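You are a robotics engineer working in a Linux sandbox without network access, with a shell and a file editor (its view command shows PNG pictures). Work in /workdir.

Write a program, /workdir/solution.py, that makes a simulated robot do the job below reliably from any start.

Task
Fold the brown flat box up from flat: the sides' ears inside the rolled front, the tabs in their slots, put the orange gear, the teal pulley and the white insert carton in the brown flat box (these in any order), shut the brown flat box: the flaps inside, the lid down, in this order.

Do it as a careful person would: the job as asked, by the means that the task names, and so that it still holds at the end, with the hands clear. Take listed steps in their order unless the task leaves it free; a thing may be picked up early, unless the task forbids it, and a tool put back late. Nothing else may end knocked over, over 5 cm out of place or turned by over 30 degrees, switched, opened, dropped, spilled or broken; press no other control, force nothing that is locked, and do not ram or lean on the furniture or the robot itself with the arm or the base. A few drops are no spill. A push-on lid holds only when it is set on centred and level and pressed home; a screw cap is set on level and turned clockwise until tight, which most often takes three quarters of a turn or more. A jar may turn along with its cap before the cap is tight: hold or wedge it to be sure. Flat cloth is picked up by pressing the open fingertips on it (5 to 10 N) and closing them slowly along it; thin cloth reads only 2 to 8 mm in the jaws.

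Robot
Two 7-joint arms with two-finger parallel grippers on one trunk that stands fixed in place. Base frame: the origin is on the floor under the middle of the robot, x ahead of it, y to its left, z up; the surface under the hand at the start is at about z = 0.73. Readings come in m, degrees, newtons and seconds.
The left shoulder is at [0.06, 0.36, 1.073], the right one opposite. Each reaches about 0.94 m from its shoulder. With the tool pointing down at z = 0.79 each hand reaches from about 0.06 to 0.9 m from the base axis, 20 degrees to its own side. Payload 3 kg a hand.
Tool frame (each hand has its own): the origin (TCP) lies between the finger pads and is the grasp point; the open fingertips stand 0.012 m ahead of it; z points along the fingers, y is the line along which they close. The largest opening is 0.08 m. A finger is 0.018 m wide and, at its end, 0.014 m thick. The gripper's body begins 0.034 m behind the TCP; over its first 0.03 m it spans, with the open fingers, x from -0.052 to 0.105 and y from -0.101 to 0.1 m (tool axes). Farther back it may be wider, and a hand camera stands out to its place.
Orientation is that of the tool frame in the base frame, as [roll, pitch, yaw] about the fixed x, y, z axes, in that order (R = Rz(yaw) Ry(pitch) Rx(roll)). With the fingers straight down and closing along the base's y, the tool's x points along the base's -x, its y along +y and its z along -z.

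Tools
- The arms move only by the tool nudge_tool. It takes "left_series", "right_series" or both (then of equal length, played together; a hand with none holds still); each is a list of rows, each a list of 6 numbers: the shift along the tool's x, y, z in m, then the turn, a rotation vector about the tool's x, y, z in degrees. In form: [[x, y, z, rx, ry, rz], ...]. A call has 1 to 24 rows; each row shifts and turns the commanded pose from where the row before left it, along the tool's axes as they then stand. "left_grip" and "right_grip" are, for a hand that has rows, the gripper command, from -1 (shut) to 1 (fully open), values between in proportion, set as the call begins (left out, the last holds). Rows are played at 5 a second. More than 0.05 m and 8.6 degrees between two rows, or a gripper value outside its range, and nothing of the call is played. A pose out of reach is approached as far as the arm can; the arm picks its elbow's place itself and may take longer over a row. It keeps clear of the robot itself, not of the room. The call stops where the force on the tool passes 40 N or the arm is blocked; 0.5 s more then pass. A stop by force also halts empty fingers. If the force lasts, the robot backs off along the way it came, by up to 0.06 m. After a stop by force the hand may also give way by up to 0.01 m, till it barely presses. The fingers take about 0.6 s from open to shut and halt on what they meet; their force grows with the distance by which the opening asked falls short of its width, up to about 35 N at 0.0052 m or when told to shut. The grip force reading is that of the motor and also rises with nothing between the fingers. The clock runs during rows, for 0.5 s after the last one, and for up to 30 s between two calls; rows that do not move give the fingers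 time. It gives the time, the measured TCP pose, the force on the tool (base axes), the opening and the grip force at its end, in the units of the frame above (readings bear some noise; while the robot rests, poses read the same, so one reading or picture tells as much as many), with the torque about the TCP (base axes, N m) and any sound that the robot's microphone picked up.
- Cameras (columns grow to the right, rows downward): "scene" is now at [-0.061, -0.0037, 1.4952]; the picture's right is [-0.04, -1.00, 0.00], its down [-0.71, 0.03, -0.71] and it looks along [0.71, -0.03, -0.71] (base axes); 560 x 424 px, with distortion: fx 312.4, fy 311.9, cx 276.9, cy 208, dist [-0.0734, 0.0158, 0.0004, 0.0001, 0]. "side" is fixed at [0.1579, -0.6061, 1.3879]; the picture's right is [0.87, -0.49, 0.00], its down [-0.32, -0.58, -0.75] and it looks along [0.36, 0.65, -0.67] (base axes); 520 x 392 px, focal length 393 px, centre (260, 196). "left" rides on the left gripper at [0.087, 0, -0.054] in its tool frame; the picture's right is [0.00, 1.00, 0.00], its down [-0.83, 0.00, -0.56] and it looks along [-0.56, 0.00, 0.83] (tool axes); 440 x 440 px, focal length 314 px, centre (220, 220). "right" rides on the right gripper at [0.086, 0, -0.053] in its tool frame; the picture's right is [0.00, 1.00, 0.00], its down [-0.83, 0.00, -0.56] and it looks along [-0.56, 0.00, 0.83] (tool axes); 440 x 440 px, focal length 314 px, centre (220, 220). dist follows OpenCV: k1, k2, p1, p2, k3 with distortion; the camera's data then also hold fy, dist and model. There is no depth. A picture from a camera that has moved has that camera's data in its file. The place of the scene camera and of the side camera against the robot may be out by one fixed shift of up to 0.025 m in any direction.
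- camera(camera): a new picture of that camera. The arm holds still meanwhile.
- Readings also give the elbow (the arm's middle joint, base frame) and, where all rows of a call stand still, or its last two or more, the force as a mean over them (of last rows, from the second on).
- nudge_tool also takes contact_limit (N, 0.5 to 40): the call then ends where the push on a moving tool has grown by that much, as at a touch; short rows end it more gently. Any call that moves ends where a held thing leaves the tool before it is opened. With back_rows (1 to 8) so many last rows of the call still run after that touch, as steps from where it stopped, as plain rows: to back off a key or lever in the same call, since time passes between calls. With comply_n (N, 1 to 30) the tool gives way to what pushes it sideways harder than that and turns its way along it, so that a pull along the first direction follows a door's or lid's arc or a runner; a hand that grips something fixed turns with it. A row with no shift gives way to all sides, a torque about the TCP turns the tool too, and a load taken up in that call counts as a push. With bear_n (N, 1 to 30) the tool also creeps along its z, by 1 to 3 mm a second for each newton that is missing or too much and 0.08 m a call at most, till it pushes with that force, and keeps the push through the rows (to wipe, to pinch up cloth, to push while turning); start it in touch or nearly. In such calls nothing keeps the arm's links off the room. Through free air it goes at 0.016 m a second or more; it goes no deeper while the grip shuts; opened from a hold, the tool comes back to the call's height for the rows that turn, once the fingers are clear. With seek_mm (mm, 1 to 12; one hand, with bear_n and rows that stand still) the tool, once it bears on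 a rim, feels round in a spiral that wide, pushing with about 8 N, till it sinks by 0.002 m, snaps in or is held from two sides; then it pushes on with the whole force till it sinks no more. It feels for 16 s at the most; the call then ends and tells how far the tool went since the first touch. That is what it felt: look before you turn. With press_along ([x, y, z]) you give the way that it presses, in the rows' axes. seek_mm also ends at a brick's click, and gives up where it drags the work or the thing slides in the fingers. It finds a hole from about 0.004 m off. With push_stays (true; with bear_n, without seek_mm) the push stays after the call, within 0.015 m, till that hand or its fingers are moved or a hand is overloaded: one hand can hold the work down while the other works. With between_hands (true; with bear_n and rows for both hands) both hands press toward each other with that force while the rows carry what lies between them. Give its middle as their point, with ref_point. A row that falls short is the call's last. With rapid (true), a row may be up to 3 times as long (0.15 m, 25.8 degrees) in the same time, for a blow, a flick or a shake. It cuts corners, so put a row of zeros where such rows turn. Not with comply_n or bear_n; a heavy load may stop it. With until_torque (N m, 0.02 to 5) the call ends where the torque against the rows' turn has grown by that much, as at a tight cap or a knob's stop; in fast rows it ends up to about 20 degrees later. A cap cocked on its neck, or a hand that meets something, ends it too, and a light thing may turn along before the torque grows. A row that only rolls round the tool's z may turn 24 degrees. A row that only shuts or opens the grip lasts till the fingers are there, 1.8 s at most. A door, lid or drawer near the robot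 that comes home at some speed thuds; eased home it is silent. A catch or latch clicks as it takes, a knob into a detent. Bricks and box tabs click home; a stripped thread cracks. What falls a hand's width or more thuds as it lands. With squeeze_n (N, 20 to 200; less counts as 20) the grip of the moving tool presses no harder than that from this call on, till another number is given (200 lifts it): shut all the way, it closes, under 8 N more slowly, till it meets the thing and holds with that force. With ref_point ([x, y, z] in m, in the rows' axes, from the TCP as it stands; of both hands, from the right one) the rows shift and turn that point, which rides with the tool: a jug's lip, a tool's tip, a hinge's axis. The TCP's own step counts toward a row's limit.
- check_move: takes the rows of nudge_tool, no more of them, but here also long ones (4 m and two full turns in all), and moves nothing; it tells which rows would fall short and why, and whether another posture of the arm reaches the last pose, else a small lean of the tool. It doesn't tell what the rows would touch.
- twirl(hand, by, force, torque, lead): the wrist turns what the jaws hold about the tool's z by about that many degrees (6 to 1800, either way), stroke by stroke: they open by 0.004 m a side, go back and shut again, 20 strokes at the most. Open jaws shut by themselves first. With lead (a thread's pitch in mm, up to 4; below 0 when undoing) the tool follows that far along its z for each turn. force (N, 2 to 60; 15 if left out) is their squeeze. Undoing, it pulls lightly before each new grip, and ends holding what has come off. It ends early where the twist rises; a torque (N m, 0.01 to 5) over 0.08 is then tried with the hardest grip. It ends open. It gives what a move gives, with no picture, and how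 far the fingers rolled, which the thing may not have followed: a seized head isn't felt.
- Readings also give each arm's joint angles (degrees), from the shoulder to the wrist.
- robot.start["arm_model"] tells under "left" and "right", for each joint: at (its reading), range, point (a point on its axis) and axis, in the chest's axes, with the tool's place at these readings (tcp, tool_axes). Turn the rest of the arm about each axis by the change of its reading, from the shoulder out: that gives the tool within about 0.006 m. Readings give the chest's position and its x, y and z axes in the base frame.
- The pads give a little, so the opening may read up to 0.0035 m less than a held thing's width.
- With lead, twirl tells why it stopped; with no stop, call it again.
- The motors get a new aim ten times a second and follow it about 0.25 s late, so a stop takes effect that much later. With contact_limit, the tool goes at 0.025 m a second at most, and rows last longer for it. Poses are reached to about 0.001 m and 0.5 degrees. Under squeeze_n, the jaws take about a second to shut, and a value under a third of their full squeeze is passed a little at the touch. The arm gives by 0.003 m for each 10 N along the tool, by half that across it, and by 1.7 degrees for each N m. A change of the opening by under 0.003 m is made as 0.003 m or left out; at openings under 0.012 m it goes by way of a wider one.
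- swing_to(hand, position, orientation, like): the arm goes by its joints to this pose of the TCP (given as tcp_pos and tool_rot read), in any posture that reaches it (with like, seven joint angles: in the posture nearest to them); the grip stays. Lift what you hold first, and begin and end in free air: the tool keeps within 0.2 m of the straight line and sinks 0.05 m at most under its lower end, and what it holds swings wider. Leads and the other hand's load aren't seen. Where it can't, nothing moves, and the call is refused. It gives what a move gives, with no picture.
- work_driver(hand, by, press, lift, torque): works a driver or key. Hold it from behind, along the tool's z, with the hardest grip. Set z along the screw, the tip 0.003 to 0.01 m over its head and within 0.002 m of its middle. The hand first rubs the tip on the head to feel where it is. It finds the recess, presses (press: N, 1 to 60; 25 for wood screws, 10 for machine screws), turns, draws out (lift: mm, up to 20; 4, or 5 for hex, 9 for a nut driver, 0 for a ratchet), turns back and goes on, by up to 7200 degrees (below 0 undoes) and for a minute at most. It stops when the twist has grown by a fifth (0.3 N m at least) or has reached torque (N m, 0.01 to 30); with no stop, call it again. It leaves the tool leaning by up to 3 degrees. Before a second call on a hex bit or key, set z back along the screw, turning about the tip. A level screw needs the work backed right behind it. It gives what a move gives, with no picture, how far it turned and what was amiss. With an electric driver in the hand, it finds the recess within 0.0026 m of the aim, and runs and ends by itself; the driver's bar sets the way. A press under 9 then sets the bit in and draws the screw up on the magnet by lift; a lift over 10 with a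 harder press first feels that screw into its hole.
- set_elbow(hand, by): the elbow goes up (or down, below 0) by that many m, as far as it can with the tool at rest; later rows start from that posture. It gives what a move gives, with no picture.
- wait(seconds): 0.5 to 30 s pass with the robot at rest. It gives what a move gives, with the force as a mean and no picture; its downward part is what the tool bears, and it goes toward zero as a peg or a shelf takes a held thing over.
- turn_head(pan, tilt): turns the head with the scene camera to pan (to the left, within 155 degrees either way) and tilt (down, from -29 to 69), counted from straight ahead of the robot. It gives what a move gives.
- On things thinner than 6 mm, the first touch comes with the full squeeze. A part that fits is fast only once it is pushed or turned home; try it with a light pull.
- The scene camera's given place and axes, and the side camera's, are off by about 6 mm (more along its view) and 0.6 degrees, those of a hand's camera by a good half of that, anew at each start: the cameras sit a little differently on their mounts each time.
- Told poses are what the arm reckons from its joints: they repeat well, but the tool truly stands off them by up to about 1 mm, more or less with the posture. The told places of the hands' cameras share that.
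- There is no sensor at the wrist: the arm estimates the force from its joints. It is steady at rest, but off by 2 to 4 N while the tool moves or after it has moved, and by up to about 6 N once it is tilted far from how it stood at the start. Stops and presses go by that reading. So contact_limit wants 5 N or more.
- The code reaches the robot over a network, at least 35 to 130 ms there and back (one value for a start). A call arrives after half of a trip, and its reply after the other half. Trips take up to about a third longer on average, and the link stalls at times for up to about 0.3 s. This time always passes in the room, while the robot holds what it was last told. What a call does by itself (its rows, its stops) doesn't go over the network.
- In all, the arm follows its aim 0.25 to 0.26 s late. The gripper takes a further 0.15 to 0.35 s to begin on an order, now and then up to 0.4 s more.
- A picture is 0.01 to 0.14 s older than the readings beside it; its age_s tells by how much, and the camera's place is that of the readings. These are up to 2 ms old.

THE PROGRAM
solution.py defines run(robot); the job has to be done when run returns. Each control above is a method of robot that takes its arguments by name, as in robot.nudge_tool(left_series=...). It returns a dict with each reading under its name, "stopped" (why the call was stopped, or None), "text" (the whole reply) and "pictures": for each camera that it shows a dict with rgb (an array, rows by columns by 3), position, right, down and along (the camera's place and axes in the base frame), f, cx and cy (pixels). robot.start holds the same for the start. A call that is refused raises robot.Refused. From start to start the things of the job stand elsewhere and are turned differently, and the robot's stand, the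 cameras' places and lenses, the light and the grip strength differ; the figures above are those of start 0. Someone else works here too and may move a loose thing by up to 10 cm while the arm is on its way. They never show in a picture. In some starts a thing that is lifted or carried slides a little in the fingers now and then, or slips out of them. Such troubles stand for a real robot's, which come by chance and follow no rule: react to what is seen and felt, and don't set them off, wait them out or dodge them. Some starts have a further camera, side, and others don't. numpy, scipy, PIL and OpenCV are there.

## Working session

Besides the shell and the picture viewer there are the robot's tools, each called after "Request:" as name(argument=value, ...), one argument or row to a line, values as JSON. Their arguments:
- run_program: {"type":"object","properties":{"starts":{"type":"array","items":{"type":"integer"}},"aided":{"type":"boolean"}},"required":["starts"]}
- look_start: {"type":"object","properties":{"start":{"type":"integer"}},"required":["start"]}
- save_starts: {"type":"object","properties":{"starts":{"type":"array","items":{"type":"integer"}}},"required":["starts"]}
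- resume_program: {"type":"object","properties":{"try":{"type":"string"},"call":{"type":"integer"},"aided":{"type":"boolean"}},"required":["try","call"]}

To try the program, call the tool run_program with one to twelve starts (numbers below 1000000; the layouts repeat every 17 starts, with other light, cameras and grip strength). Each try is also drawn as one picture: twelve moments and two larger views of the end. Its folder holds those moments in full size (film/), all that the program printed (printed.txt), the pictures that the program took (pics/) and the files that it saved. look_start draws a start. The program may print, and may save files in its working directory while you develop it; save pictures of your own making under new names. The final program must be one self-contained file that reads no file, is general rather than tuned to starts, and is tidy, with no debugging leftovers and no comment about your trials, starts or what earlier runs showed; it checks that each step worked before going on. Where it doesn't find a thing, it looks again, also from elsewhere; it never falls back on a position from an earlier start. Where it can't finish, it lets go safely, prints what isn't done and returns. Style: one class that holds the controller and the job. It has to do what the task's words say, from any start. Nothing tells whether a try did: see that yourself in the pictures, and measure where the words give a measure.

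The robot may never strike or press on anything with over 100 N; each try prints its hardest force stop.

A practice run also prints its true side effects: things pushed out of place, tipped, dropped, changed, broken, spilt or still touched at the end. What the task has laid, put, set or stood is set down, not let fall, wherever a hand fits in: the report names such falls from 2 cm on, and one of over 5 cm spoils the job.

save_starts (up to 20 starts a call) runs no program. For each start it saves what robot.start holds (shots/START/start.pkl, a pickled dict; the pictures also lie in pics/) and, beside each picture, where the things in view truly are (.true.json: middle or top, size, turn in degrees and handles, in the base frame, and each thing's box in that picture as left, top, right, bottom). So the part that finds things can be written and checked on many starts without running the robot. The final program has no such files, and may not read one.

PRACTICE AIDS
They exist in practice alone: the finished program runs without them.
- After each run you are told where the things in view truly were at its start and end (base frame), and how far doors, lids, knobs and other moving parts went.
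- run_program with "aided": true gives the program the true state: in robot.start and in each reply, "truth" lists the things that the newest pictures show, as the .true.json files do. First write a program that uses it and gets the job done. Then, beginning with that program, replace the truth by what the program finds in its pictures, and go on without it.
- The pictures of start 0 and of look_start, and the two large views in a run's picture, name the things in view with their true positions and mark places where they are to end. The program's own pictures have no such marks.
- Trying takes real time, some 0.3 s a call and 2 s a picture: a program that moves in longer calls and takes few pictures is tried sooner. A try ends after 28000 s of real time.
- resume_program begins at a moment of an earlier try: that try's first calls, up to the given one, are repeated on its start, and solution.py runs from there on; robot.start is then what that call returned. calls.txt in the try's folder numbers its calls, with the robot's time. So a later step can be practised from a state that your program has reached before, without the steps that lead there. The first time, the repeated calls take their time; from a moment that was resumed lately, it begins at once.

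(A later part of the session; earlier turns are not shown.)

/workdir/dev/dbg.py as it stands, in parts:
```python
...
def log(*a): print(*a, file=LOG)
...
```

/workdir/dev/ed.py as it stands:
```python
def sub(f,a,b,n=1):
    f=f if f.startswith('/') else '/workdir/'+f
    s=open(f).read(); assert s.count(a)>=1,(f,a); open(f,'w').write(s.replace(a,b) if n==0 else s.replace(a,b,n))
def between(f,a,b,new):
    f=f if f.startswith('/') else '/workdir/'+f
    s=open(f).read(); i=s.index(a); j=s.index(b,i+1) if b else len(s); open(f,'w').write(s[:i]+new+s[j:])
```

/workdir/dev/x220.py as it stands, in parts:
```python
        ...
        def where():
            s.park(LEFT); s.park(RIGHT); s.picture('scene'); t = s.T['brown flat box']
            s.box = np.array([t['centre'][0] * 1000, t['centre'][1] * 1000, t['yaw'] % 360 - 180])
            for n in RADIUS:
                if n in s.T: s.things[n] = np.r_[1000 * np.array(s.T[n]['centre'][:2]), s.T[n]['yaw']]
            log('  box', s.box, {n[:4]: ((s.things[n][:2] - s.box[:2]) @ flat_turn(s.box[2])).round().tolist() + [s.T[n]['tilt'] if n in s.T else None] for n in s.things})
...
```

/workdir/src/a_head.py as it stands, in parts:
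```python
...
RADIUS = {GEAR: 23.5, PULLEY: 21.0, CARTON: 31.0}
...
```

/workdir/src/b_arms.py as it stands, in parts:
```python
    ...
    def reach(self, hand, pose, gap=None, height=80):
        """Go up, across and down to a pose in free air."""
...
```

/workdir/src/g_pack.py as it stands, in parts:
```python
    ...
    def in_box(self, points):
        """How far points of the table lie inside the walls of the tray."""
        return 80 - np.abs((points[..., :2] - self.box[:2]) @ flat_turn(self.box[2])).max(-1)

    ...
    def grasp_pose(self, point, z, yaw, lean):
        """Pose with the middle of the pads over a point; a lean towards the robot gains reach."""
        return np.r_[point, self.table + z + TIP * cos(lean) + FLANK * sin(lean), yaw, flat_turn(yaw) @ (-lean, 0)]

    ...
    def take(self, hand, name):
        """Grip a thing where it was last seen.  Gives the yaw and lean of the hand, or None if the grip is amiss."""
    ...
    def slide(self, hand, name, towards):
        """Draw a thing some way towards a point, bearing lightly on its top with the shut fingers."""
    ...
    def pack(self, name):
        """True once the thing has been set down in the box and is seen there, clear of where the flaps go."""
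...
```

```bash
cd /workdir && ls && wc -l src/*.py && cat dev/x220.py
```

```text
bak
dev
pics
runs
shots
solution.py
src
start0
v
  120 src/a_head.py
  207 src/b_arms.py
  214 src/c_sight.py
   37 src/d_things.py
   94 src/e_look.py
  298 src/f_fold.py
  139 src/g_pack.py
  149 src/h_shut.py
   70 src/z_job.py
 1328 total

def start(s):
    aim = s.aim; s.__dict__.update(pickle.loads(bytes.fromhex(RESUME[2]))); s.aim = aim; s.arm_model = s.arm_model or ARM; s.n = 503; s.k = 22
    s.picture('scene'); t = s.T['brown flat box']
    s.box = np.array([t['centre'][0] * 1000 - 1.3, t['centre'][1] * 1000 + 1, t['yaw'] % 360 - 180])
    s.held = None; s.move(LEFT, s.aim[LEFT] + (0, 0, 25, 0, 0, 0), free=True)
def trace(s):
    s.n += 1; T = {}
    for c in ('scene',):
        T.update({t['name'].replace('brown flat box ', ''): t for t in s.robot.camera(camera=c).get('truth', [])})
    t = T.get('brown flat box')
    log(s.n, s.tip(RIGHT).round(), s.force(RIGHT).round(), 'g%.1f' % s.opening(RIGHT), 'H', s.tip(LEFT), s.force(LEFT).round(), t and (np.round(1000 * np.array(t['centre']) - np.r_[s.box[:2], 730]), t['tilt']), {short(n): T[n]['now'] for n in ('back wall', 'lid', 'lid flap', 'right back ear', 'left back ear') if n in T})
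def run(robot):
    s = Dbg(robot)
    try:
        start(s)
        s.trace = lambda: None
        s.park(LEFT); s.packed = {}
        def where():
            s.park(LEFT); s.park(RIGHT); s.picture('scene'); t = s.T['brown flat box']
            s.box = np.array([t['centre'][0] * 1000, t['centre'][1] * 1000, t['yaw'] % 360 - 180])
            for n in RADIUS:
                if n in s.T: s.things[n] = np.r_[1000 * np.array(s.T[n]['centre'][:2]), s.T[n]['yaw']]
            log('  box', s.box, {n[:4]: ((s.things[n][:2] - s.box[:2]) @ flat_turn(s.box[2])).round().tolist() + [s.T[n]['tilt'] if n in s.T else None] for n in s.things})
        where()
        for name, corner in ((CARTON, (-80, 80)), (PULLEY, (80, -80)), (GEAR, (-80, -80))):
            for k in range(2):
                s.slide(s.hand_for(s.things[name][:2]), name, s.box[:2] + flat_turn(s.box[2]) @ corner); where()
    except Exception: log(traceback.format_exc()[-900:])
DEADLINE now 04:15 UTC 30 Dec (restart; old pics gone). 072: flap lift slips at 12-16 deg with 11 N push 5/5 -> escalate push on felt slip
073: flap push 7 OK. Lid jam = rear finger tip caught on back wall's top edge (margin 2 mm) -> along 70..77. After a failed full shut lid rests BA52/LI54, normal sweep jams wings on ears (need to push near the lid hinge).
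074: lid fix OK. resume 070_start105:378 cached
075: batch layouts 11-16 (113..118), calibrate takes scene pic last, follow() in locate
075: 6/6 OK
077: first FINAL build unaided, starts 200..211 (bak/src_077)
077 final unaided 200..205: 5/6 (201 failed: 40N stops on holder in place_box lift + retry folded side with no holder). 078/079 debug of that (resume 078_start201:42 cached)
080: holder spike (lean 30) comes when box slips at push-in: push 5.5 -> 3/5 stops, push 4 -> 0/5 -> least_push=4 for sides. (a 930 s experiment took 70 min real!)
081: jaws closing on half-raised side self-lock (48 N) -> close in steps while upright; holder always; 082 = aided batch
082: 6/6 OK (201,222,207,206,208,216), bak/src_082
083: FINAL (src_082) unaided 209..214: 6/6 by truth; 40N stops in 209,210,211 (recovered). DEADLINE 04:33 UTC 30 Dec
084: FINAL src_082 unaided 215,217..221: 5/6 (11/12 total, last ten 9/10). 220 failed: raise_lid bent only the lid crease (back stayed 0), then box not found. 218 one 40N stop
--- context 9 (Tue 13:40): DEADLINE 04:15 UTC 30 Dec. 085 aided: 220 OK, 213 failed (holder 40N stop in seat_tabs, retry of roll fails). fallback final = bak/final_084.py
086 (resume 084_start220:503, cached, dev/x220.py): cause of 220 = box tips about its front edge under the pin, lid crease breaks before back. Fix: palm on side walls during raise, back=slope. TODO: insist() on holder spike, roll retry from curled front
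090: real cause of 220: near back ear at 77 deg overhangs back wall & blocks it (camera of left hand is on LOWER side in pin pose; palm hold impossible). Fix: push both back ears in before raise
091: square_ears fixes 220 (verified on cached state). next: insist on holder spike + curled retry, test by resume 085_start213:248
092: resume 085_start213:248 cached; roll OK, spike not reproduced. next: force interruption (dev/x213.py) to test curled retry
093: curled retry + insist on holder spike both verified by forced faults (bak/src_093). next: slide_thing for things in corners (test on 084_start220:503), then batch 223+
```

```bash
cd /workdir && cat src/g_pack.py
```

```text
    # --------------------------------------------------------------- packing

    def in_box(self, points):
        """How far points of the table lie inside the walls of the tray."""
        return 80 - np.abs((points[..., :2] - self.box[:2]) @ flat_turn(self.box[2])).max(-1)

    def free_around(self, points, name):
        """Distance from points of the table to the walls and to the things other than the named one."""
        places = {other: self.box[:2] + flat_turn(self.box[2]) @ place for other, place in self.packed.items()}
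        distances = [np.linalg.norm(points - place[:2], axis=-1) - RADIUS[other]
                     for other, place in {**self.things, **places}.items() if other != name]
        return np.min(distances + [np.abs(self.in_box(points) + 5) - 5], 0)

    def hand_for(self, point):
        pose = self.tool_pose(np.r_[point, self.table], 0)
        hand = LEFT if self.slack(LEFT, pose) > min(self.slack(RIGHT, pose), 15) else RIGHT
        self.park(OTHER[hand])
        return hand

    def locate(self, name):
        """See a thing from close above, searching the table for it if it is not where it was."""
        for _ in range(3):
            point = self.things[name][:2]
            hand = self.hand_for(point)
            view = self.peer(hand, point, 0, 130, 13)
            if self.in_box(point) > 0:
                self.follow(view)
            place, contrast = self.spot(view, name, point, (130, 130), labelled=name not in self.slipped)
            if contrast > 0.115:
                self.things[name] = place
                if np.linalg.norm(place[:2] - point) < 20:
                    return True
            elif not self.find_things([name]):
                break
        return False

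    def best_grasp(self, hand, name, point, grasps):
        """Of the grasps (yaw, width), the one that leaves the fingers the most room, with its least lean."""
        def merit(grasp):
            yaw, width, lean = grasp
            across = np.outer((-1, 1), flat_turn(yaw)[:, 1])
            fingers = point + across * (width / 2 + 13)
            astride = np.prod(self.in_box(fingers) + 5) < 0
            palm = self.in_box(point + 90 * across).max() > -30 > self.in_box(point)
            slack = self.slack(hand, self.grasp_pose(point, 8, yaw, lean))
            return (min(*self.free_around(fingers, name), 20) + 3 * min(slack, 12) - 30 * astride - 6 * palm
                    - 0.5 * lean - 0.1 * width - 0.02 * abs(yaw + 30 * SIGN[hand]))

        return max(((yaw, width, lean) for yaw, width in grasps if -135 < yaw * SIGN[hand] < 60
                    for lean in (0, 15, 28)), key=merit)

    def grasp_pose(self, point, z, yaw, lean):
        """Pose with the middle of the pads over a point; a lean towards the robot gains reach."""
        return np.r_[point, self.table + z + TIP * cos(lean) + FLANK * sin(lean), yaw, flat_turn(yaw) @ (-lean, 0)]

    def set_down_place(self, hand, name, in_box):
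        """A free place in the box, or else one on the table from where the thing can be taken upright."""
        if in_box:
            wanted = self.box[:2] + flat_turn(self.box[2]) @ BERTH[name]
        else:
            wanted = self.things[name][:2]
        points = wanted + np.mgrid[-200:201:5, -200:201:5].reshape(2, -1).T
        free = self.free_around(points, name) - RADIUS[name]
        if in_box:
            lack = np.maximum(8 - free, 0) + np.maximum(RADIUS[name] + 18 - self.in_box(points), 0)
        else:
            poses = np.c_[points, np.tile([self.table + 20, 0, 0, 0], (len(points), 1))]
            lack = np.maximum([30 - free, 45 - self.slack(hand, poses), self.in_box(points),
                               points[:, 1] + 20 - self.sure_table[1]], 0).sum(0)
        return points[(np.linalg.norm(points - wanted, axis=1) + 10 * lack).argmin()]

    def take(self, hand, name):
        """Grip a thing where it was last seen.  Gives the yaw and lean of the hand, or None if the grip is amiss."""
        point, turned = self.things[name][:2], self.things[name][2]
        if name == CARTON:
            grasps = [(turned + 90 * k, 50 if k % 2 else 36) for k in range(-4, 3)]
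        else:
            grasps = [(yaw, 2 * RADIUS[name]) for yaw in range(-180, 180, 10)]
        yaw, width, lean = self.best_grasp(hand, name, point, grasps)
        self.reach(hand, self.grasp_pose(point, 34, yaw, lean), width + 18)
        low = self.grasp_pose(point, 7 + CARD * (self.in_box(point) > 0), yaw, lean)
        if self.move(hand, low, step=5, contact_limit=9):
            self.jaws(hand, 0, squeeze_n=20 if name == CARTON else 200)
            if (15 if name in self.slipped else width - 5) < self.opening(hand) < width + 3:
                return yaw, lean
            self.jaws(hand, width + 18)
        return None

    def slide(self, hand, name, towards):
        """Draw a thing some way towards a point, bearing lightly on its top with the shut fingers."""
        point = self.things[name][:2]
        yaw, _, lean = self.best_grasp(hand, name, point, [(self.box[2] + 90 * k, 0) for k in (-1, 0, 1)])
        self.reach(hand, self.grasp_pose(point, 58, yaw, lean), 0)
        self.move(hand, self.grasp_pose(point, 8, yaw, lean), step=5, contact_limit=6)
        bearing = self.aim[hand] - (0, 0, 2, 0, 0, 0)
        way = 30 * (towards - point) / np.linalg.norm(towards - point)
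        self.move(hand, bearing, bearing + np.r_[way, 0, 0, 0, 0], step=3)
        self.rise(hand)

    def carry(self, name):
        """Set a thing down in the box (True), or nearer to the robot if it needs a leaning hand."""
        hand = self.hand_for(self.things[name][:2])
        grasp = self.take(hand, name)
        if grasp is None:
            if 0 < self.in_box(self.things[name]) < RADIUS[name] + 18:
                self.slide(hand, name, self.box[:2])
            return False
        (yaw, lean), width = grasp, self.opening(hand)
        target = self.set_down_place(hand, name, not lean)
        if not lean:
            yaw = self.best_grasp(hand, name, target, [(self.box[2] + 90 * k, width) for k in (-1, 0, 1)])[0]
        try:
            self.move(hand, self.raised(self.aim[hand], 72), step=20)
            self.move(hand, self.grasp_pose(target, 72, yaw, lean), step=25)
            self.move(hand, self.grasp_pose(target, 24, yaw, lean), step=15)
            self.move(hand, self.grasp_pose(target, 7 + CARD * (not lean), yaw, lean), step=3, contact_limit=7)
        except RuntimeError as stop:
            if 'left the tool' not in str(stop):
                raise
            self.things[name][:2] = self.aim[hand][:2]
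            self.slipped.add(name)
            return False
        self.things[name] = np.r_[target, 0]
        self.jaws(hand, width + 12)
        return not lean

    def pack(self, name):
        """True once the thing has been set down in the box and is seen there, clear of where the flaps go."""
        set_down = False
        for _ in range(7):
            if not self.locate(name):
                return False
            if set_down and self.in_box(self.things[name]) > min(RADIUS[name], 25) + 8:
                self.packed[name] = (self.things.pop(name)[:2] - self.box[:2]) @ flat_turn(self.box[2])
                return True
            set_down = self.carry(name)
        return False
```

```bash
cd /workdir && cat dev/build.py && cat src/z_job.py && cat dev/dbg.py | head -80
```

```text
import sys,glob,pickle
# build.py [final] [stop=N] [resume=RUN:STEP] [v] [extra=file]
A=dict(a.split('=') if '=' in a else (a,1) for a in sys.argv[1:])
s=''.join(open(f).read() for f in sorted(glob.glob('/workdir/src/*.py')))
if 'final' not in A:
    R=None
    if 'resume' in A:
        r,k=A['resume'].split(':'); d=glob.glob(f'/workdir/runs/{r}*')[0]; raw=open(f'{d}/state_{int(k):02d}.pkl','rb').read(); n=pickle.loads(raw)['n']
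        R=(int(k),n,raw.hex()); print('resume',d.split('/')[-1],'call',n)
    s+=f"\nARM={pickle.load(open('/workdir/shots/0/start.pkl','rb'))['arm_model']!r}\nRESUME={R!r}\nSPLIT={A.get('split',0)}\nSTOP={A.get('stop',99)}\nONCE={'once' in A}\nVERBOSE={'v' in A}\nWATCH=[{A.get('watch','')}]\n"+open('/workdir/dev/dbg.py').read()
    if 'extra' in A: s+=open(A['extra']).read()
open('/workdir/solution.py','w').write(s); compile(s,'s','exec')

    # ------------------------------------------------------------------- job

    def let_go(self):
        """Free the fingers and back the hands away from the work and from each other."""
        for hand in sorted(OTHER, key=lambda hand: -self.aim[hand][2]):
            with contextlib.suppress(RuntimeError):
                self.jaws(hand, max(self.opening(hand) + 10, 24))
            with contextlib.suppress(RuntimeError):
                self.rise(hand)
            with contextlib.suppress(RuntimeError):
                self.move(hand, self.aim[hand] + (-20, 80 * SIGN[hand], 50, 0, 0, 0), free=True)

    def recover(self):
        """Let go, find the box again and bring it back within reach."""
        self.let_go()
        self.find_box()
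        self.place_box()

    def steps(self):
        yield 'the cameras calibrated', self.calibrate
        yield 'the three things found', partial(self.find_things, RADIUS)
        yield 'the blank brought within reach', self.place_box
        for side in ('near', 'far'):
            yield f'the {side} side raised', partial(self.lift_side, side)
        for side in ('far', 'near'):
            yield f'the {side} side folded up', partial(self.fold_side, side)
        for end, side in itertools.product(('back', 'front'), ('far', 'near')):
            yield f'the {side} {end} ear folded in', partial(self.fold_ear, side, end)
        yield 'the front raised', self.lift_front
        yield 'the front rolled over and its tabs in their slots', self.roll_front
        yield 'the things found again', partial(self.find_things, RADIUS)
        yield 'the tray brought within reach', self.place_box
        for name in RADIUS:
            yield f'the {name} put in', partial(self.pack, name)
        yield 'the box placed for shutting', self.place_box
        for side in ('near', 'far'):
            yield f'the {side} flap bent', partial(self.fold_wing, side)
        yield 'the front flap bent', self.fold_flap
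        yield 'the lid raised', self.raise_lid
        yield 'the flaps inside and the lid down', self.shut_lid

    def attempt(self, step):
        troubled = False
        for _ in range(6):
            try:
                if troubled:
                    self.recover()
                if step():
                    return True
                troubled = False
            except (RuntimeError, self.robot.Refused) as trouble:
                print('Trouble:', trouble)
                troubled = True
        return False

    def work(self):
        goals, steps = zip(*self.steps())
        for done, step in enumerate(steps):
            if not self.attempt(step):
                self.let_go()
                print('Not done:', '; '.join(goals[done:]))
                break
        for hand in OTHER:
            with contextlib.suppress(RuntimeError):
                self.park(hand)


def run(robot):
    BoxPacker(robot).work()


# ---- debug wrapper (not part of the final program)
import pickle, traceback
np.set_printoptions(precision=1, suppress=True, linewidth=250)
LOG = open('log.txt', 'w', buffering=1)
JOINTS = open('joints.txt', 'w', buffering=1)
def log(*a): print(*a, file=LOG)
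print_ = print
NAMES = {'back wall':'back','lid':'lid','right back ear':'near back ear','left back ear':'far back ear','right front ear':'near front ear','left front ear':'far front ear','right side':'near side','left side':'far side',
         'right lid wing':'near wing','left lid wing':'far wing','lid flap':'flap','front wall':'front','wall top':'rim','inner wall':'inner wall'}
def short(n): return ''.join(w[0] for w in n.split()) if ' ' in n else n[:2].upper()
class Dbg(BoxPacker):
    def __init__(s, robot):
        s.n = RESUME[1] if RESUME else 0; s.T = {}; s.peak = 0
        super().__init__(robot)
    def call(s, control, **kw):
        s.n += 1; super().call(control, **kw)
        print(s.n, s.k, [s.reply['left_joint angles'], s.reply['right_joint angles']], file=JOINTS)
        if s.reply.get('heard'): log('   heard', s.n, s.reply['heard'])
        if s.reply['stopped'] and 'as was asked' not in s.reply['stopped']: log('   STOP', s.n, s.reply['stopped'][:110], s.tip(LEFT), s.force(LEFT), s.tip(RIGHT), s.force(RIGHT))
        if s.k in WATCH and control in ('nudge_tool', 'wait') and any(s.aim[h][2] < 860 and (not s.held or s.held[0] != h) for h in OTHER): s.trace()
        for k in s.reply:
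            if 'out of reach' in k: log('   SHORT', s.n, k[:5], s.reply[k])
    def picture(s, camera):
        s.n += 1; out = s.robot.camera(camera=camera)
        s.T = {t['name'].replace('brown flat box ', ''): t for t in out.get('truth', [])}
        pickle.dump((s.state(), s.reply_small()), open('see_%03d_%s.pkl' % (s.n, camera), 'wb'))
        return s.prepare(camera, out['pictures'][camera])
    def reply_small(s): return {k: v for k, v in s.reply.items() if k not in ('pictures', 'truth', 'text', 'arm_model')}
    def state(s): return {k: v for k, v in s.__dict__.items() if k not in ('robot', 'reply', 'T') and not callable(v)}
    def truth(s, all=False):
        t = s.T.get('brown flat box'); out = ''
        if t: out = 'err %s ' % (s.box - [t['centre'][0] * 1000, t['centre'][1] * 1000, t['yaw'] % 360 - 180])
        A = {NAMES[n]: t['now'] for n, t in s.T.items() if n in NAMES}
        return out + ' '.join('%s %.0f/%.0f' % (short(n), s.angle[n], a) for n, a in A.items() if abs(a - s.angle[n]) > (0.9 if all else 3.5) or n in s.new)
    new = (); k = 0; qs = []
    def spot(s, view, name, *a, **k):
        p, c = super().spot(view, name, *a, **k); t = s.T.get(name)
        if c > 0.08 or t: log('   spot', s.n, name[:4], p, '%.2f' % c, t and p[:2] - 1000 * np.array(t['centre'][:2]), t and (t['yaw'], t['tilt'], t['foot_top_z'][0]))
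        return p, c
    def best_grasp(s, *a):
        g = super().best_grasp(*a); log('   grasp', s.n, a[0], a[2], np.array(g)); return g
    def fit(s, views, cameras=()):
        q = super().fit(views, cameras); s.q = q; s.qs += [round(q[0], 2)]; return q
    def follow(s, view, unsure=()):
        s.new = unsure; s.qs = []
        try: super().follow(view, unsure)
        finally: log('   look', s.n, view['camera'][0], *s.qs, s.box, s.truth())
    def lift(s, *a, **k):
        n = s.n; super().lift(*a, **k); log('   lift', s.n - n, 'calls')
    def st(s, *t):
        s.picture('scene'); s.new = (); log('   st', s.n, *t, s.tip(LEFT), s.force(LEFT), s.tip(RIGHT), s.force(RIGHT), s.truth())
    last = {}
    def trace(s):
        s.n += 1; T = {t['name'].replace('brown flat box ', ''): t for t in s.robot.camera(camera='scene').get('truth', [])}
        A = {NAMES[n]: t['now'] for n, t in T.items() if n in NAMES}; t = T.get('brown flat box')
        ch = ' '.join('%s=%.0f' % (short(n), a) for n, a in A.items() if abs(a - s.last.get(n, 0)) > 1.5)
        s.last = {**s.last, **{n: a for n, a in A.items() if abs(a - s.last.get(n, 0)) > 1.5}}
        b = t and '%s t%s' % (np.round(np.r_[flat_turn(s.box[2]).T @ (1000 * np.array(t['centre'][:2]) - s.box[:2]), t['yaw'] % 360 - 180 - s.box[2]]).astype(int), t['tilt'])
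        H = [h for h in OTHER if s.aim[h][2] < 950 and (not s.held or s.held[0] != h)]
        log('    .', s.n - 1, *['%s %s %s g%.1f/%.0f' % (h[0], s.tip(h).round().astype(int), s.force(h).round().astype(int), s.opening(h), s.reply[h + '_grip_force']) for h in H if s.tip(h)[2] < 115 and (abs(s.tip(h)[1]) < 150 or s.k != 12)], b, ch, *(['H', s.force(s.held[0]).round().astype(int), s.tip(s.held[0])] if s.held else []))
    def play(s, paths, **o):
        n = len(next(iter(paths.values())))
        if not SPLIT or s.k not in WATCH or n < 20: return super().play(paths, **o)
        return all(super(Dbg, s).play({h: p[i:i + SPLIT] for h, p in paths.items()}, **o) for i in range(0, n, SPLIT))
    def swing(s, hand, pose, like):
        t, f = s.reply['time'], s.force(OTHER[hand]); ok = super().swing(hand, pose, like); s.swings = getattr(s, 'swings', 0) + 1
        if VERBOSE or not ok or np.abs(s.reply[hand + '_joint angles'] - np.array(like)).max() > 12: log('   swing', s.n, hand[0], ok, np.array(like), s.reply[hand + '_joint angles'], '%.1fs' % (s.reply['time'] - t), s.measured(hand) - pose, f, s.force(OTHER[hand]))
        return ok
    def best_place(s):
        t = super().best_place(); log('   plan', s.box, '->', t, 'edge', s.edge); return t
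    def calibrate(s):
        ok = super().calibrate(); log('   cal', np.array(s.q) * 100, 'table %.1f' % s.table, s.truth()); return ok
    def press(s, hand, *a, **k):
        super().press(hand, *a, **k)
        if VERBOSE: log('   press', s.n, s.tip(hand), s.force(hand) - s.rest_force)
    def work(s):
        skip = 0
        if RESUME:
```

```bash
cd /workdir && cat >> dev/x220.py <<'EOF'
EOF
python3 - <<'EOF'
s=open('/workdir/dev/x220.py').read()
s=s.replace("    except Exception: log(traceback.format_exc()[-900:])","""        for name in RADIUS:
            log('pack', name, s.pack(name)); keep = dict(s.things); packed = dict(s.packed); where()
            for n in packed: s.things.pop(n, None)
    except Exception: log(traceback.format_exc()[-900:])""")
open('/workdir/dev/x220.py','w').write(s)
EOF
python3 dev/build.py resume=085_start220:22 extra=dev/x220.py
```

```text
resume 085_start220 call 463
```

Request:
resume_program(
  try="084_start220",
  call=503,
  aided=true,
)

```text
start 220: the program ran to its end; ended at 974 s after 72 calls; force stops 1, the hardest at 40 N; side effects: parts box right side is still touched; picture: runs/095_start220/film.png
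truly, at the start (base frame, m): brown flat box middle [0.603, -0.142, 0.731], turned 173.0 degrees; orange gear middle [0.456, 0.08, 0.741], turned 141.0 degrees; brown flat box inside top [0.603, -0.144, 0.733], turned 173.0 degrees; teal pulley middle [0.537, 0.15, 0.74], turned 23.0 degrees; white insert carton middle [0.752, 0.085, 0.74], turned -104.0 degrees; brown flat box lid middle [0.576, -0.359, 0.731], turned to 0.0 degrees (shut 90.0, open 0.0); brown flat box back wall middle [0.589, -0.253, 0.731], turned to -0.0 degrees (shut 90.0, open 0.0); brown flat box right lid wing middle [0.474, -0.35, 0.731], turned to 0.0 degrees (shut 90.0, open 0.0); brown flat box left lid wing middle [0.677, -0.375, 0.731], turned to 0.0 degrees (shut 90.0, open 0.0); brown flat box lid flap middle [0.563, -0.461, 0.731], turned to 0.0 degrees (shut 90.0, open 0.0); brown flat box right back ear middle [0.478, -0.239, 0.731], turned to 0.0 degrees (shut 90.0, open 0.0); brown flat box left back ear middle [0.7, -0.267, 0.731], turned to 0.0 degrees (shut 90.0, open 0.0); brown flat box inner wall middle [0.624, 0.026, 0.731], turned to -0.0 degrees (shut 90.0, open 0.0); brown flat box right side middle [0.492, -0.128, 0.731], turned to 0.0 degrees (shut 90.0, open 0.0); brown flat box left side middle [0.714, -0.156, 0.731], turned to 0.0 degrees (shut 90.0, open 0.0); brown flat box wall top middle [0.621, -0.002, 0.731], turned to -0.0 degrees (shut 90.0, open 0.0)
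truly, at the end (base frame, m): brown flat box middle [0.553, -0.066, 0.731], turned 177.0 degrees; orange gear middle [0.488, -0.128, 0.744], turned 166.0 degrees; brown flat box inside top [0.553, -0.067, 0.733], turned 177.0 degrees; teal pulley middle [0.614, -0.131, 0.743], turned 53.0 degrees; white insert carton middle [0.523, -0.015, 0.743], turned -4.0 degrees; brown flat box right back ear middle [0.489, -0.155, 0.757], turned to 71.2 degrees (shut 90.0, open 0.0); brown flat box right side middle [0.466, -0.061, 0.757], turned to 89.1 degrees (shut 90.0, open 0.0); brown flat box back wall middle [0.547, -0.178, 0.732], turned to 0.1 degrees (shut 90.0, open 0.0); brown flat box left back ear middle [0.607, -0.154, 0.757], turned to 85.6 degrees (shut 90.0, open 0.0); brown flat box wall top middle [0.557, 0.018, 0.783], turned to 88.0 degrees (shut 90.0, open 0.0); brown flat box inner wall middle [0.557, 0.014, 0.758], turned to 91.2 degrees (shut 90.0, open 0.0); brown flat box right lid wing middle [0.461, -0.284, 0.751], turned to 93.1 degrees (shut 90.0, open 0.0); brown flat box left side middle [0.64, -0.07, 0.757], turned to 89.1 degrees (shut 90.0, open 0.0); brown flat box front wall middle [0.558, 0.021, 0.757], turned to 89.4 degrees (shut 90.0, open 0.0); brown flat box lid middle [0.542, -0.285, 0.732], turned to -0.1 degrees (shut 90.0, open 0.0); brown flat box left lid wing middle [0.623, -0.292, 0.751], turned to 92.6 degrees (shut 90.0, open 0.0)
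truly, parts that move: brown flat box lid turns from 90 (shut) to 0 (open) degrees: 0 at the start, -0.1 to 0 on the way, -0.1 at the end; brown flat box back wall turns from 90 (shut) to 0 (open) degrees: -0 at the start, -0 to 0.1 on the way, 0.1 at the end; brown flat box right lid wing turns from 90 (shut) to 0 (open) degrees: 0 at the start, 0 to 93.1 on the way, 93.1 at the end; brown flat box left lid wing turns from 90 (shut) to 0 (open) degrees: 0 at the start, 0 to 92.6 on the way, 92.6 at the end; brown flat box lid flap turns from 90 (shut) to 0 (open) degrees: 0 at the start, 0 to 58.7 on the way, 58.6 at the end; brown flat box right back ear turns from 90 (shut) to 0 (open) degrees: 0 at the start, 0 to 77.1 on the way, 71.2 at the end; brown flat box left back ear turns from 90 (shut) to 0 (open) degrees: 0 at the start, 0 to 85.6 on the way, 85.6 at the end; brown flat box inner wall turns from 90 (shut) to 0 (open) degrees: -0 at the start, -0 to 91.2 on the way, 91.2 at the end
```

```bash
cd /workdir && cat runs/095_start220/log.txt | cut -c1-260
```

```text
  box [564. -53.  -3.] {'oran': [-32.0, -39.0, 0], 'teal': [34.0, -27.0, 0], 'whit': [-1.0, 26.0, 0]}
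   grasp 511 left [564. -27.] [-3.  0.  0.]
  box [561. -52.  -3.] {'oran': [-31.0, -38.0, 0], 'teal': [35.0, -27.0, 0], 'whit': [-19.0, 40.0, 0]}
   grasp 522 left [544. -11.] [-3.  0.  0.]
  box [556. -49.  -2.] {'oran': [-32.0, -38.0, 0], 'teal': [35.0, -28.0, 0], 'whit': [-33.0, 50.0, 0]}
   grasp 531 left [590. -78.] [-2.  0.  0.]
  box [556. -49.  -2.] {'oran': [-32.0, -38.0, 0], 'teal': [55.0, -49.0, 0], 'whit': [-33.0, 50.0, 0]}
   grasp 540 left [ 609. -100.] [-2.  0.  0.]
  box [565. -57.  -3.] {'oran': [-32.0, -39.0, 0], 'teal': [64.0, -62.0, 0], 'whit': [-35.0, 49.0, 0]}
   grasp 549 left [531. -94.] [-3.  0.  0.]
  box [565. -57.  -3.] {'oran': [-54.0, -58.0, 0], 'teal': [64.0, -62.0, 0], 'whit': [-35.0, 49.0, 0]}
   grasp 560 left [ 508. -112.] [-93.   0.   0.]
  box [553. -65.  -3.] {'oran': [-62.0, -66.0, 0], 'teal': [65.0, -63.0, 0], 'whit': [-33.0, 48.0, 0]}
   look 572 l 0.98 [552.6 -66.5  -2.8] err [-0.4 -1.5  0.2] nbe 86/71 RI 84/88 iw 96/91
   spot 572 oran [ 489. -129.    0.] 0.24 [ 1. -1.] (166.0, 0, 0.733)
   grasp 573 left [ 489. -129.] [50. 47.  0.]
   STOP 575 stopped in row 2 (left hand): the force on the tool passed its limit at 40 N (the readings are from after the  [-60.5 -66.1  52.4] [-1.3 -0.5  0.1] [ -60.9 -437.4  247.5] [ 0.2  1.1 -0.3]
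, line 1051, in take
    self.reach(hand, self.grasp_pose(point, 34, yaw, lean), width + 18)
    ~~~~~~~~~~^^^^^^^^^^^^^^^^^^^^^^^^^^^^^^^^^^^^^^^^^^^^^^^^^^^^^^^^^
  File "solution.py", line 294, in reach
    self.move(hand, pose, free=True)
    ~~~~~~~~~^^^^^^^^^^^^^^^^^^^^^^^
  File "solution.py", line 242, in move
    arrived = self.play({hand: path}, **options)
  File "solution.py", line 1401, in play
    if not SPLIT or s.k not in WATCH or n < 20: return super().play(paths, **o)
                                                       ~~~~~~~~~~~~^^^^^^^^^^^^
  File "solution.py", line 182, in play
    if self.stopped():
       ~~~~~~~~~~~~^^
  File "solution.py", line 192, in stopped
    raise RuntimeError(why)
RuntimeError: stopped in row 2 (left hand): the force on the tool passed its limit at 40 N (the readings are from after the stop); the commanded pose is now the measured one
```

```bash
cd /workdir && python3 - <<'EOF'
exec(open('/workdir/dev/ed.py').read())
sub('src/g_pack.py',"""        grasp = self.take(hand, name)
        if grasp is None:
            if 0 < self.in_box(self.things[name]) < RADIUS[name] + 18:
                self.slide(hand, name, self.box[:2])
            return False
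""","""        if 0 < self.in_box(self.things[name]) < min(RADIUS[name], 25) + 8:
            self.slide(hand, name, self.box[:2])
            return False
        grasp = self.take(hand, name)
        if grasp is None:
            return False
""")
sub('src/g_pack.py',"self.reach(hand, self.grasp_pose(point, 34, yaw, lean), width + 18)","self.reach(hand, self.grasp_pose(point, 60, yaw, lean), width + 18)")
EOF
grep -n "RADIUS\|BERTH" src/a_head.py; cat src/b_arms.py
```

```text
27:RADIUS = {GEAR: 23.5, PULLEY: 21.0, CARTON: 31.0}
29:BERTH = {GEAR: (-33, -28), PULLEY: (33, -28), CARTON: (0, 27)}
    # ------------------------------------------------------------------ arms

    def call(self, control, **arguments):
        self.reply = getattr(self.robot, control)(**arguments)
        self.clicks += str(self.reply.get('heard', '')).count('click')

    def measured(self, hand):
        axes = Rotation.from_euler('xyz', self.reply[hand + '_tool_rot'], degrees=True).as_matrix()
        up = -axes[:, 2]
        lean = np.degrees(up[:2] / np.sinc(np.arccos(min(up[2], 1.0)) / np.pi))
        upright = turn([-lean[1], lean[0], 0]).T @ axes
        yaw = np.degrees(np.arctan2(-upright[1, 0], -upright[0, 0]))
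        yaw += 360 * round((self.aim[hand][3] - yaw) / 360)
        return np.r_[1000 * np.array(self.reply[hand + '_tcp_pos']), yaw, lean]

    def opening(self, hand):
        return 1000 * self.reply[hand + '_grip_width']

    def force(self, hand):
        """Force on the tool in box axes."""
        return turn([0, 0, -self.box[2]]) @ self.reply[hand + '_wrist_force']

    def tool_pose(self, point, yaw, lean=(0, 0), offset=(0, 0)):
        """Pose that puts the fingertips' middle, moved by offset within their plane, at a point of the base frame."""
        pose = np.r_[point, yaw, lean].astype(float)
        pose[:3] -= turn([-pose[5], pose[4], 0]) @ [offset[0], offset[1], -TIP]
        return pose

    def on_box(self, u, v, z, yaw, lean=(0, 0), offset=(0, 0), box=None):
        """As tool_pose, with everything given in the box frame."""
        box = self.box if box is None else box
        axes = flat_turn(box[2])
        return self.tool_pose(np.r_[box[:2] + axes @ (u, v), self.table + z], yaw + box[2], axes @ lean, axes @ offset)

    def tip(self, hand, offset=(0, 0)):
        """Where the fingertips (moved by offset) are, in the box frame."""
        pose, axes = self.measured(hand), flat_turn(self.box[2])
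        point = pose[:3] + turn([-pose[5], pose[4], 0]) @ np.r_[axes @ offset, -TIP]
        return np.r_[axes.T @ (point[:2] - self.box[:2]), point[2] - self.table]

    @staticmethod
    def slack(hand, pose):
        """By how much the arm could stretch beyond a pose (or each of many)."""
        tilt = np.radians(np.linalg.norm(pose[..., 4:], axis=-1, keepdims=True))
        up = np.concatenate([np.radians(pose[..., 4:]) * np.sinc(tilt / np.pi), np.cos(tilt)], -1)
        span = np.array([60, 360 * SIGN[hand], 1073]) - pose[..., :3] - 207 * up
        along = (span * up).sum(-1)
        return 719 - np.hypot(along, np.sqrt((span * span).sum(-1) - along ** 2) - 88)

    def play(self, paths, **options):
        """Send equally long lists of poses, one row each.  False if a contact limit ended the move."""
        for first in range(0, len(next(iter(paths.values()))), 24):
            series = {}
            for hand, path in paths.items():
                rows = series[hand + '_series'] = []
                for pose in path[first:first + 24]:
                    back = tool_axes(self.aim[hand]).T
                    twist = Rotation.from_matrix(back @ tool_axes(pose)).as_rotvec(degrees=True)
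                    rows.append(np.r_[back @ (pose[:3] - self.aim[hand][:3]) / 1000, twist].tolist())
                    self.aim[hand] = pose
            self.call('nudge_tool', **series, **options)
            if self.stopped():
                return False
        return True

    def stopped(self):
        """True after a stop that was asked for; any other stop is an error.  Both arms then rest where they are."""
        why = self.reply['stopped'] or next((key for key in self.reply if 'out of reach' in key), None)
        if why:
            self.aim, self.held = {hand: self.measured(hand) for hand in OTHER}, None
            if 'as was asked' not in why:
                raise RuntimeError(why)
        return bool(why)

    def swing(self, hand, pose, like):
        """Go to a pose by the joints, in the posture nearest to the given one.  False if the arm cannot."""
        orientation = Rotation.from_matrix(tool_axes(pose)).as_euler('xyz', degrees=True)
        try:
            self.call('swing_to', hand=hand, position=(pose[:3] / 1000).tolist(), orientation=orientation.tolist(),
                      like=[float(angle) for angle in like])
        except self.robot.Refused:
            return False
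        self.aim[hand] = self.measured(hand)
        return not self.stopped()

    def swivel(self, hand, angles):
        """How far the elbow is swung out about the line from shoulder to wrist, and the joint motion that swings it."""
        model, axes, origin, points, ways = self.arm_model[hand], np.eye(3), np.zeros(3), [], []
        for point, way, change in zip(np.array(model['point']), np.array(model['axis']), angles - model['at']):
            points.append(axes @ point + origin)
            ways.append(axes @ way)
            twist = turn(way * change)
            origin, axes = origin + axes @ (point - twist @ point), axes @ twist
        line, elbow = points[4] - points[1], points[3] - points[1]
        side = np.cross((0, 0, 1), line)
        up = np.cross(line, side) / np.linalg.norm(line)
        motion = np.linalg.svd(np.c_[np.cross(points, ways), ways].T)[2][-1]
        return np.degrees(np.arctan2(SIGN[hand] * elbow @ side, elbow @ up)), motion

    def spread_elbow(self, hand):
        """Swing the elbow out in small steps, which keeps the two forearms apart."""
        low, high = np.array(self.arm_model[hand]['range']).T
        for _ in range(5):
            angles = np.array(self.reply[hand + '_joint angles'])
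            swivel, motion = self.swivel(hand, angles)
            gain = self.swivel(hand, angles + motion)[0] - swivel
            like = angles + motion * np.clip((36 - swivel) / gain, -25, 25)
            if (swivel > 26 or angles[1] < 5 or min(*(like - low), *(high - like)) < 8
                    or not self.swing(hand, self.aim[hand], like)):
                break

    def move(self, hand, *poses, step=40.0, gap=None, free=False, **options):
        """Go through the poses.  After a free move the aim is set to where the hand truly is."""
        path, last = [], self.aim[hand]
        for pose in poses:
            change = pose - last
            count = max(np.linalg.norm(change[:3]) / step, (abs(change[3]) + np.linalg.norm(change[4:])) / 8, 1)
            path += list(np.linspace(last, pose, int(np.ceil(count)) + 1)[1:])
            last = pose
        if gap is not None:
            options = {hand + '_grip': float(np.clip(gap / 40 - 1, -1, 1)), 'squeeze_n': 200, **options}
        arrived = self.play({hand: path}, **options)
        if free:
            self.aim[hand] = self.measured(hand)
        return arrived

    def insist(self, hand, pose, **options):
        """Move on to a pose even when card that only brushes both fingers is reported as dropped, or when
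        the box slides under the holding hand and so overloads it."""
        held, other = self.held, self.aim[OTHER[hand]]
        for repeat in range(8):
            try:
                if repeat and held:
                    self.move(OTHER[hand], other, step=4)
                    self.held = held
                return self.move(hand, pose, **options)
            except RuntimeError as stop:
                if not ('left the tool' in str(stop) or held and f'({OTHER[hand]} hand): the force' in str(stop)):
                    raise
        raise RuntimeError('the fingers keep losing the card')

    def move_both(self, left, right, rows):
        self.play({hand: np.linspace(self.aim[hand], pose, rows + 1)[1:]
                   for hand, pose in ((LEFT, left), (RIGHT, right))})

    def jaws(self, hand, gap, **options):
        self.insist(hand, self.aim[hand], gap=gap, **options)

    def pinch(self, hand, **options):
        """Shut the jaws.  True if one layer of card is between them."""
        self.jaws(hand, 0, **options)
        return 1 < self.opening(hand) < 6

    def raised(self, pose, height):
        return np.r_[pose[:2], max(pose[2], self.table + height + TIP), pose[3:]]

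    def rise(self, hand, height=80):
        """Back out along the fingers."""
        if self.held and self.held[0] == hand:
            self.held = None
        way = self.table + height + TIP - self.aim[hand][2]
        if way > 2:
            axis = tool_axes(self.aim[hand])[:, 2]
            self.move(hand, self.aim[hand] + np.r_[way * axis / min(axis[2], -0.8), 0, 0, 0], free=True)

    def reach(self, hand, pose, gap=None, height=80):
        """Go up, across and down to a pose in free air."""
        self.rise(hand, height)
        self.move(hand, self.raised(pose, height), gap=gap, free=True)
        self.spread_elbow(hand)
        if gap is not None and abs(self.opening(hand) - gap) > 4:
            self.jaws(hand, gap)
        if pose[2] < self.table + height + TIP:
            self.move(hand, pose, free=True)

    def park(self, hand):
        """Take a hand out of the way, and unwind its arm if the elbow is not on the outer side."""
        place = np.array([470, 400 if hand == LEFT else -500, self.table + 260, 0, 0, 0])
        self.reach(hand, place)
        heading, pitch = self.reply[hand + '_joint angles'][:2]
        if heading > 0 or pitch < 0:
            self.swing(hand, np.array([620, 400 * SIGN[hand], self.table + 270, 0, 0, 0]), ELBOW_OUT)
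            self.reach(hand, place)

    def hold(self, hand, u, v, lean, gap=80, across=True):
        """Press the box onto the table with both fingertips, the hand leaning to its own side."""
        def pose(z):
            return self.on_box(u, v, CARD + FLANK * sin(lean) + z, -90 * SIGN[hand] * across, (0, SIGN[hand] * lean))

        if self.held != (hand, u, v):
            self.reach(hand, pose(5), gap)
            self.rest_force = self.force(hand)
            self.move(hand, pose(-3), step=4)
            self.press(hand)
            self.held = (hand, u, v)

    def press(self, hand, sideways=(0, 0), down=26):
        """Move the aim of a hand in contact until it bears the given force."""
        for _ in range(4):
            force = self.force(hand) - self.rest_force
            missing = np.r_[sideways, min(down, force[2] + 18)] - force
            if np.abs(missing).max() < 2.5:
                break
            self.move(hand, self.aim[hand] - np.r_[0.37 * turn([0, 0, self.box[2]]) @ missing, 0, 0, 0], step=3)
        if (self.force(hand) - self.rest_force)[2] < down / 2:
            raise RuntimeError('the holding hand finds nothing to press on')
```

```bash
cd /workdir && python3 - <<'EOF'
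exec(open('/workdir/dev/ed.py').read())
sub('src/g_pack.py',"""        if 0 < self.in_box(self.things[name]) < min(RADIUS[name], 25) + 8:
            self.slide(hand, name, self.box[:2])
            return False
        grasp = self.take(hand, name)
        if grasp is None:
            return False
""","""        inside = self.in_box(self.things[name])
        grasp = None if 0 < inside < RADIUS[name] + 8 else self.take(hand, name)
        if grasp is None:
            if 0 < inside < RADIUS[name] + 24:
                self.slide(hand, name, self.box[:2])
            return False
""")
EOF
python3 dev/build.py resume=085_start220:22 extra=dev/x220.py
```

```text
resume 085_start220 call 463
```

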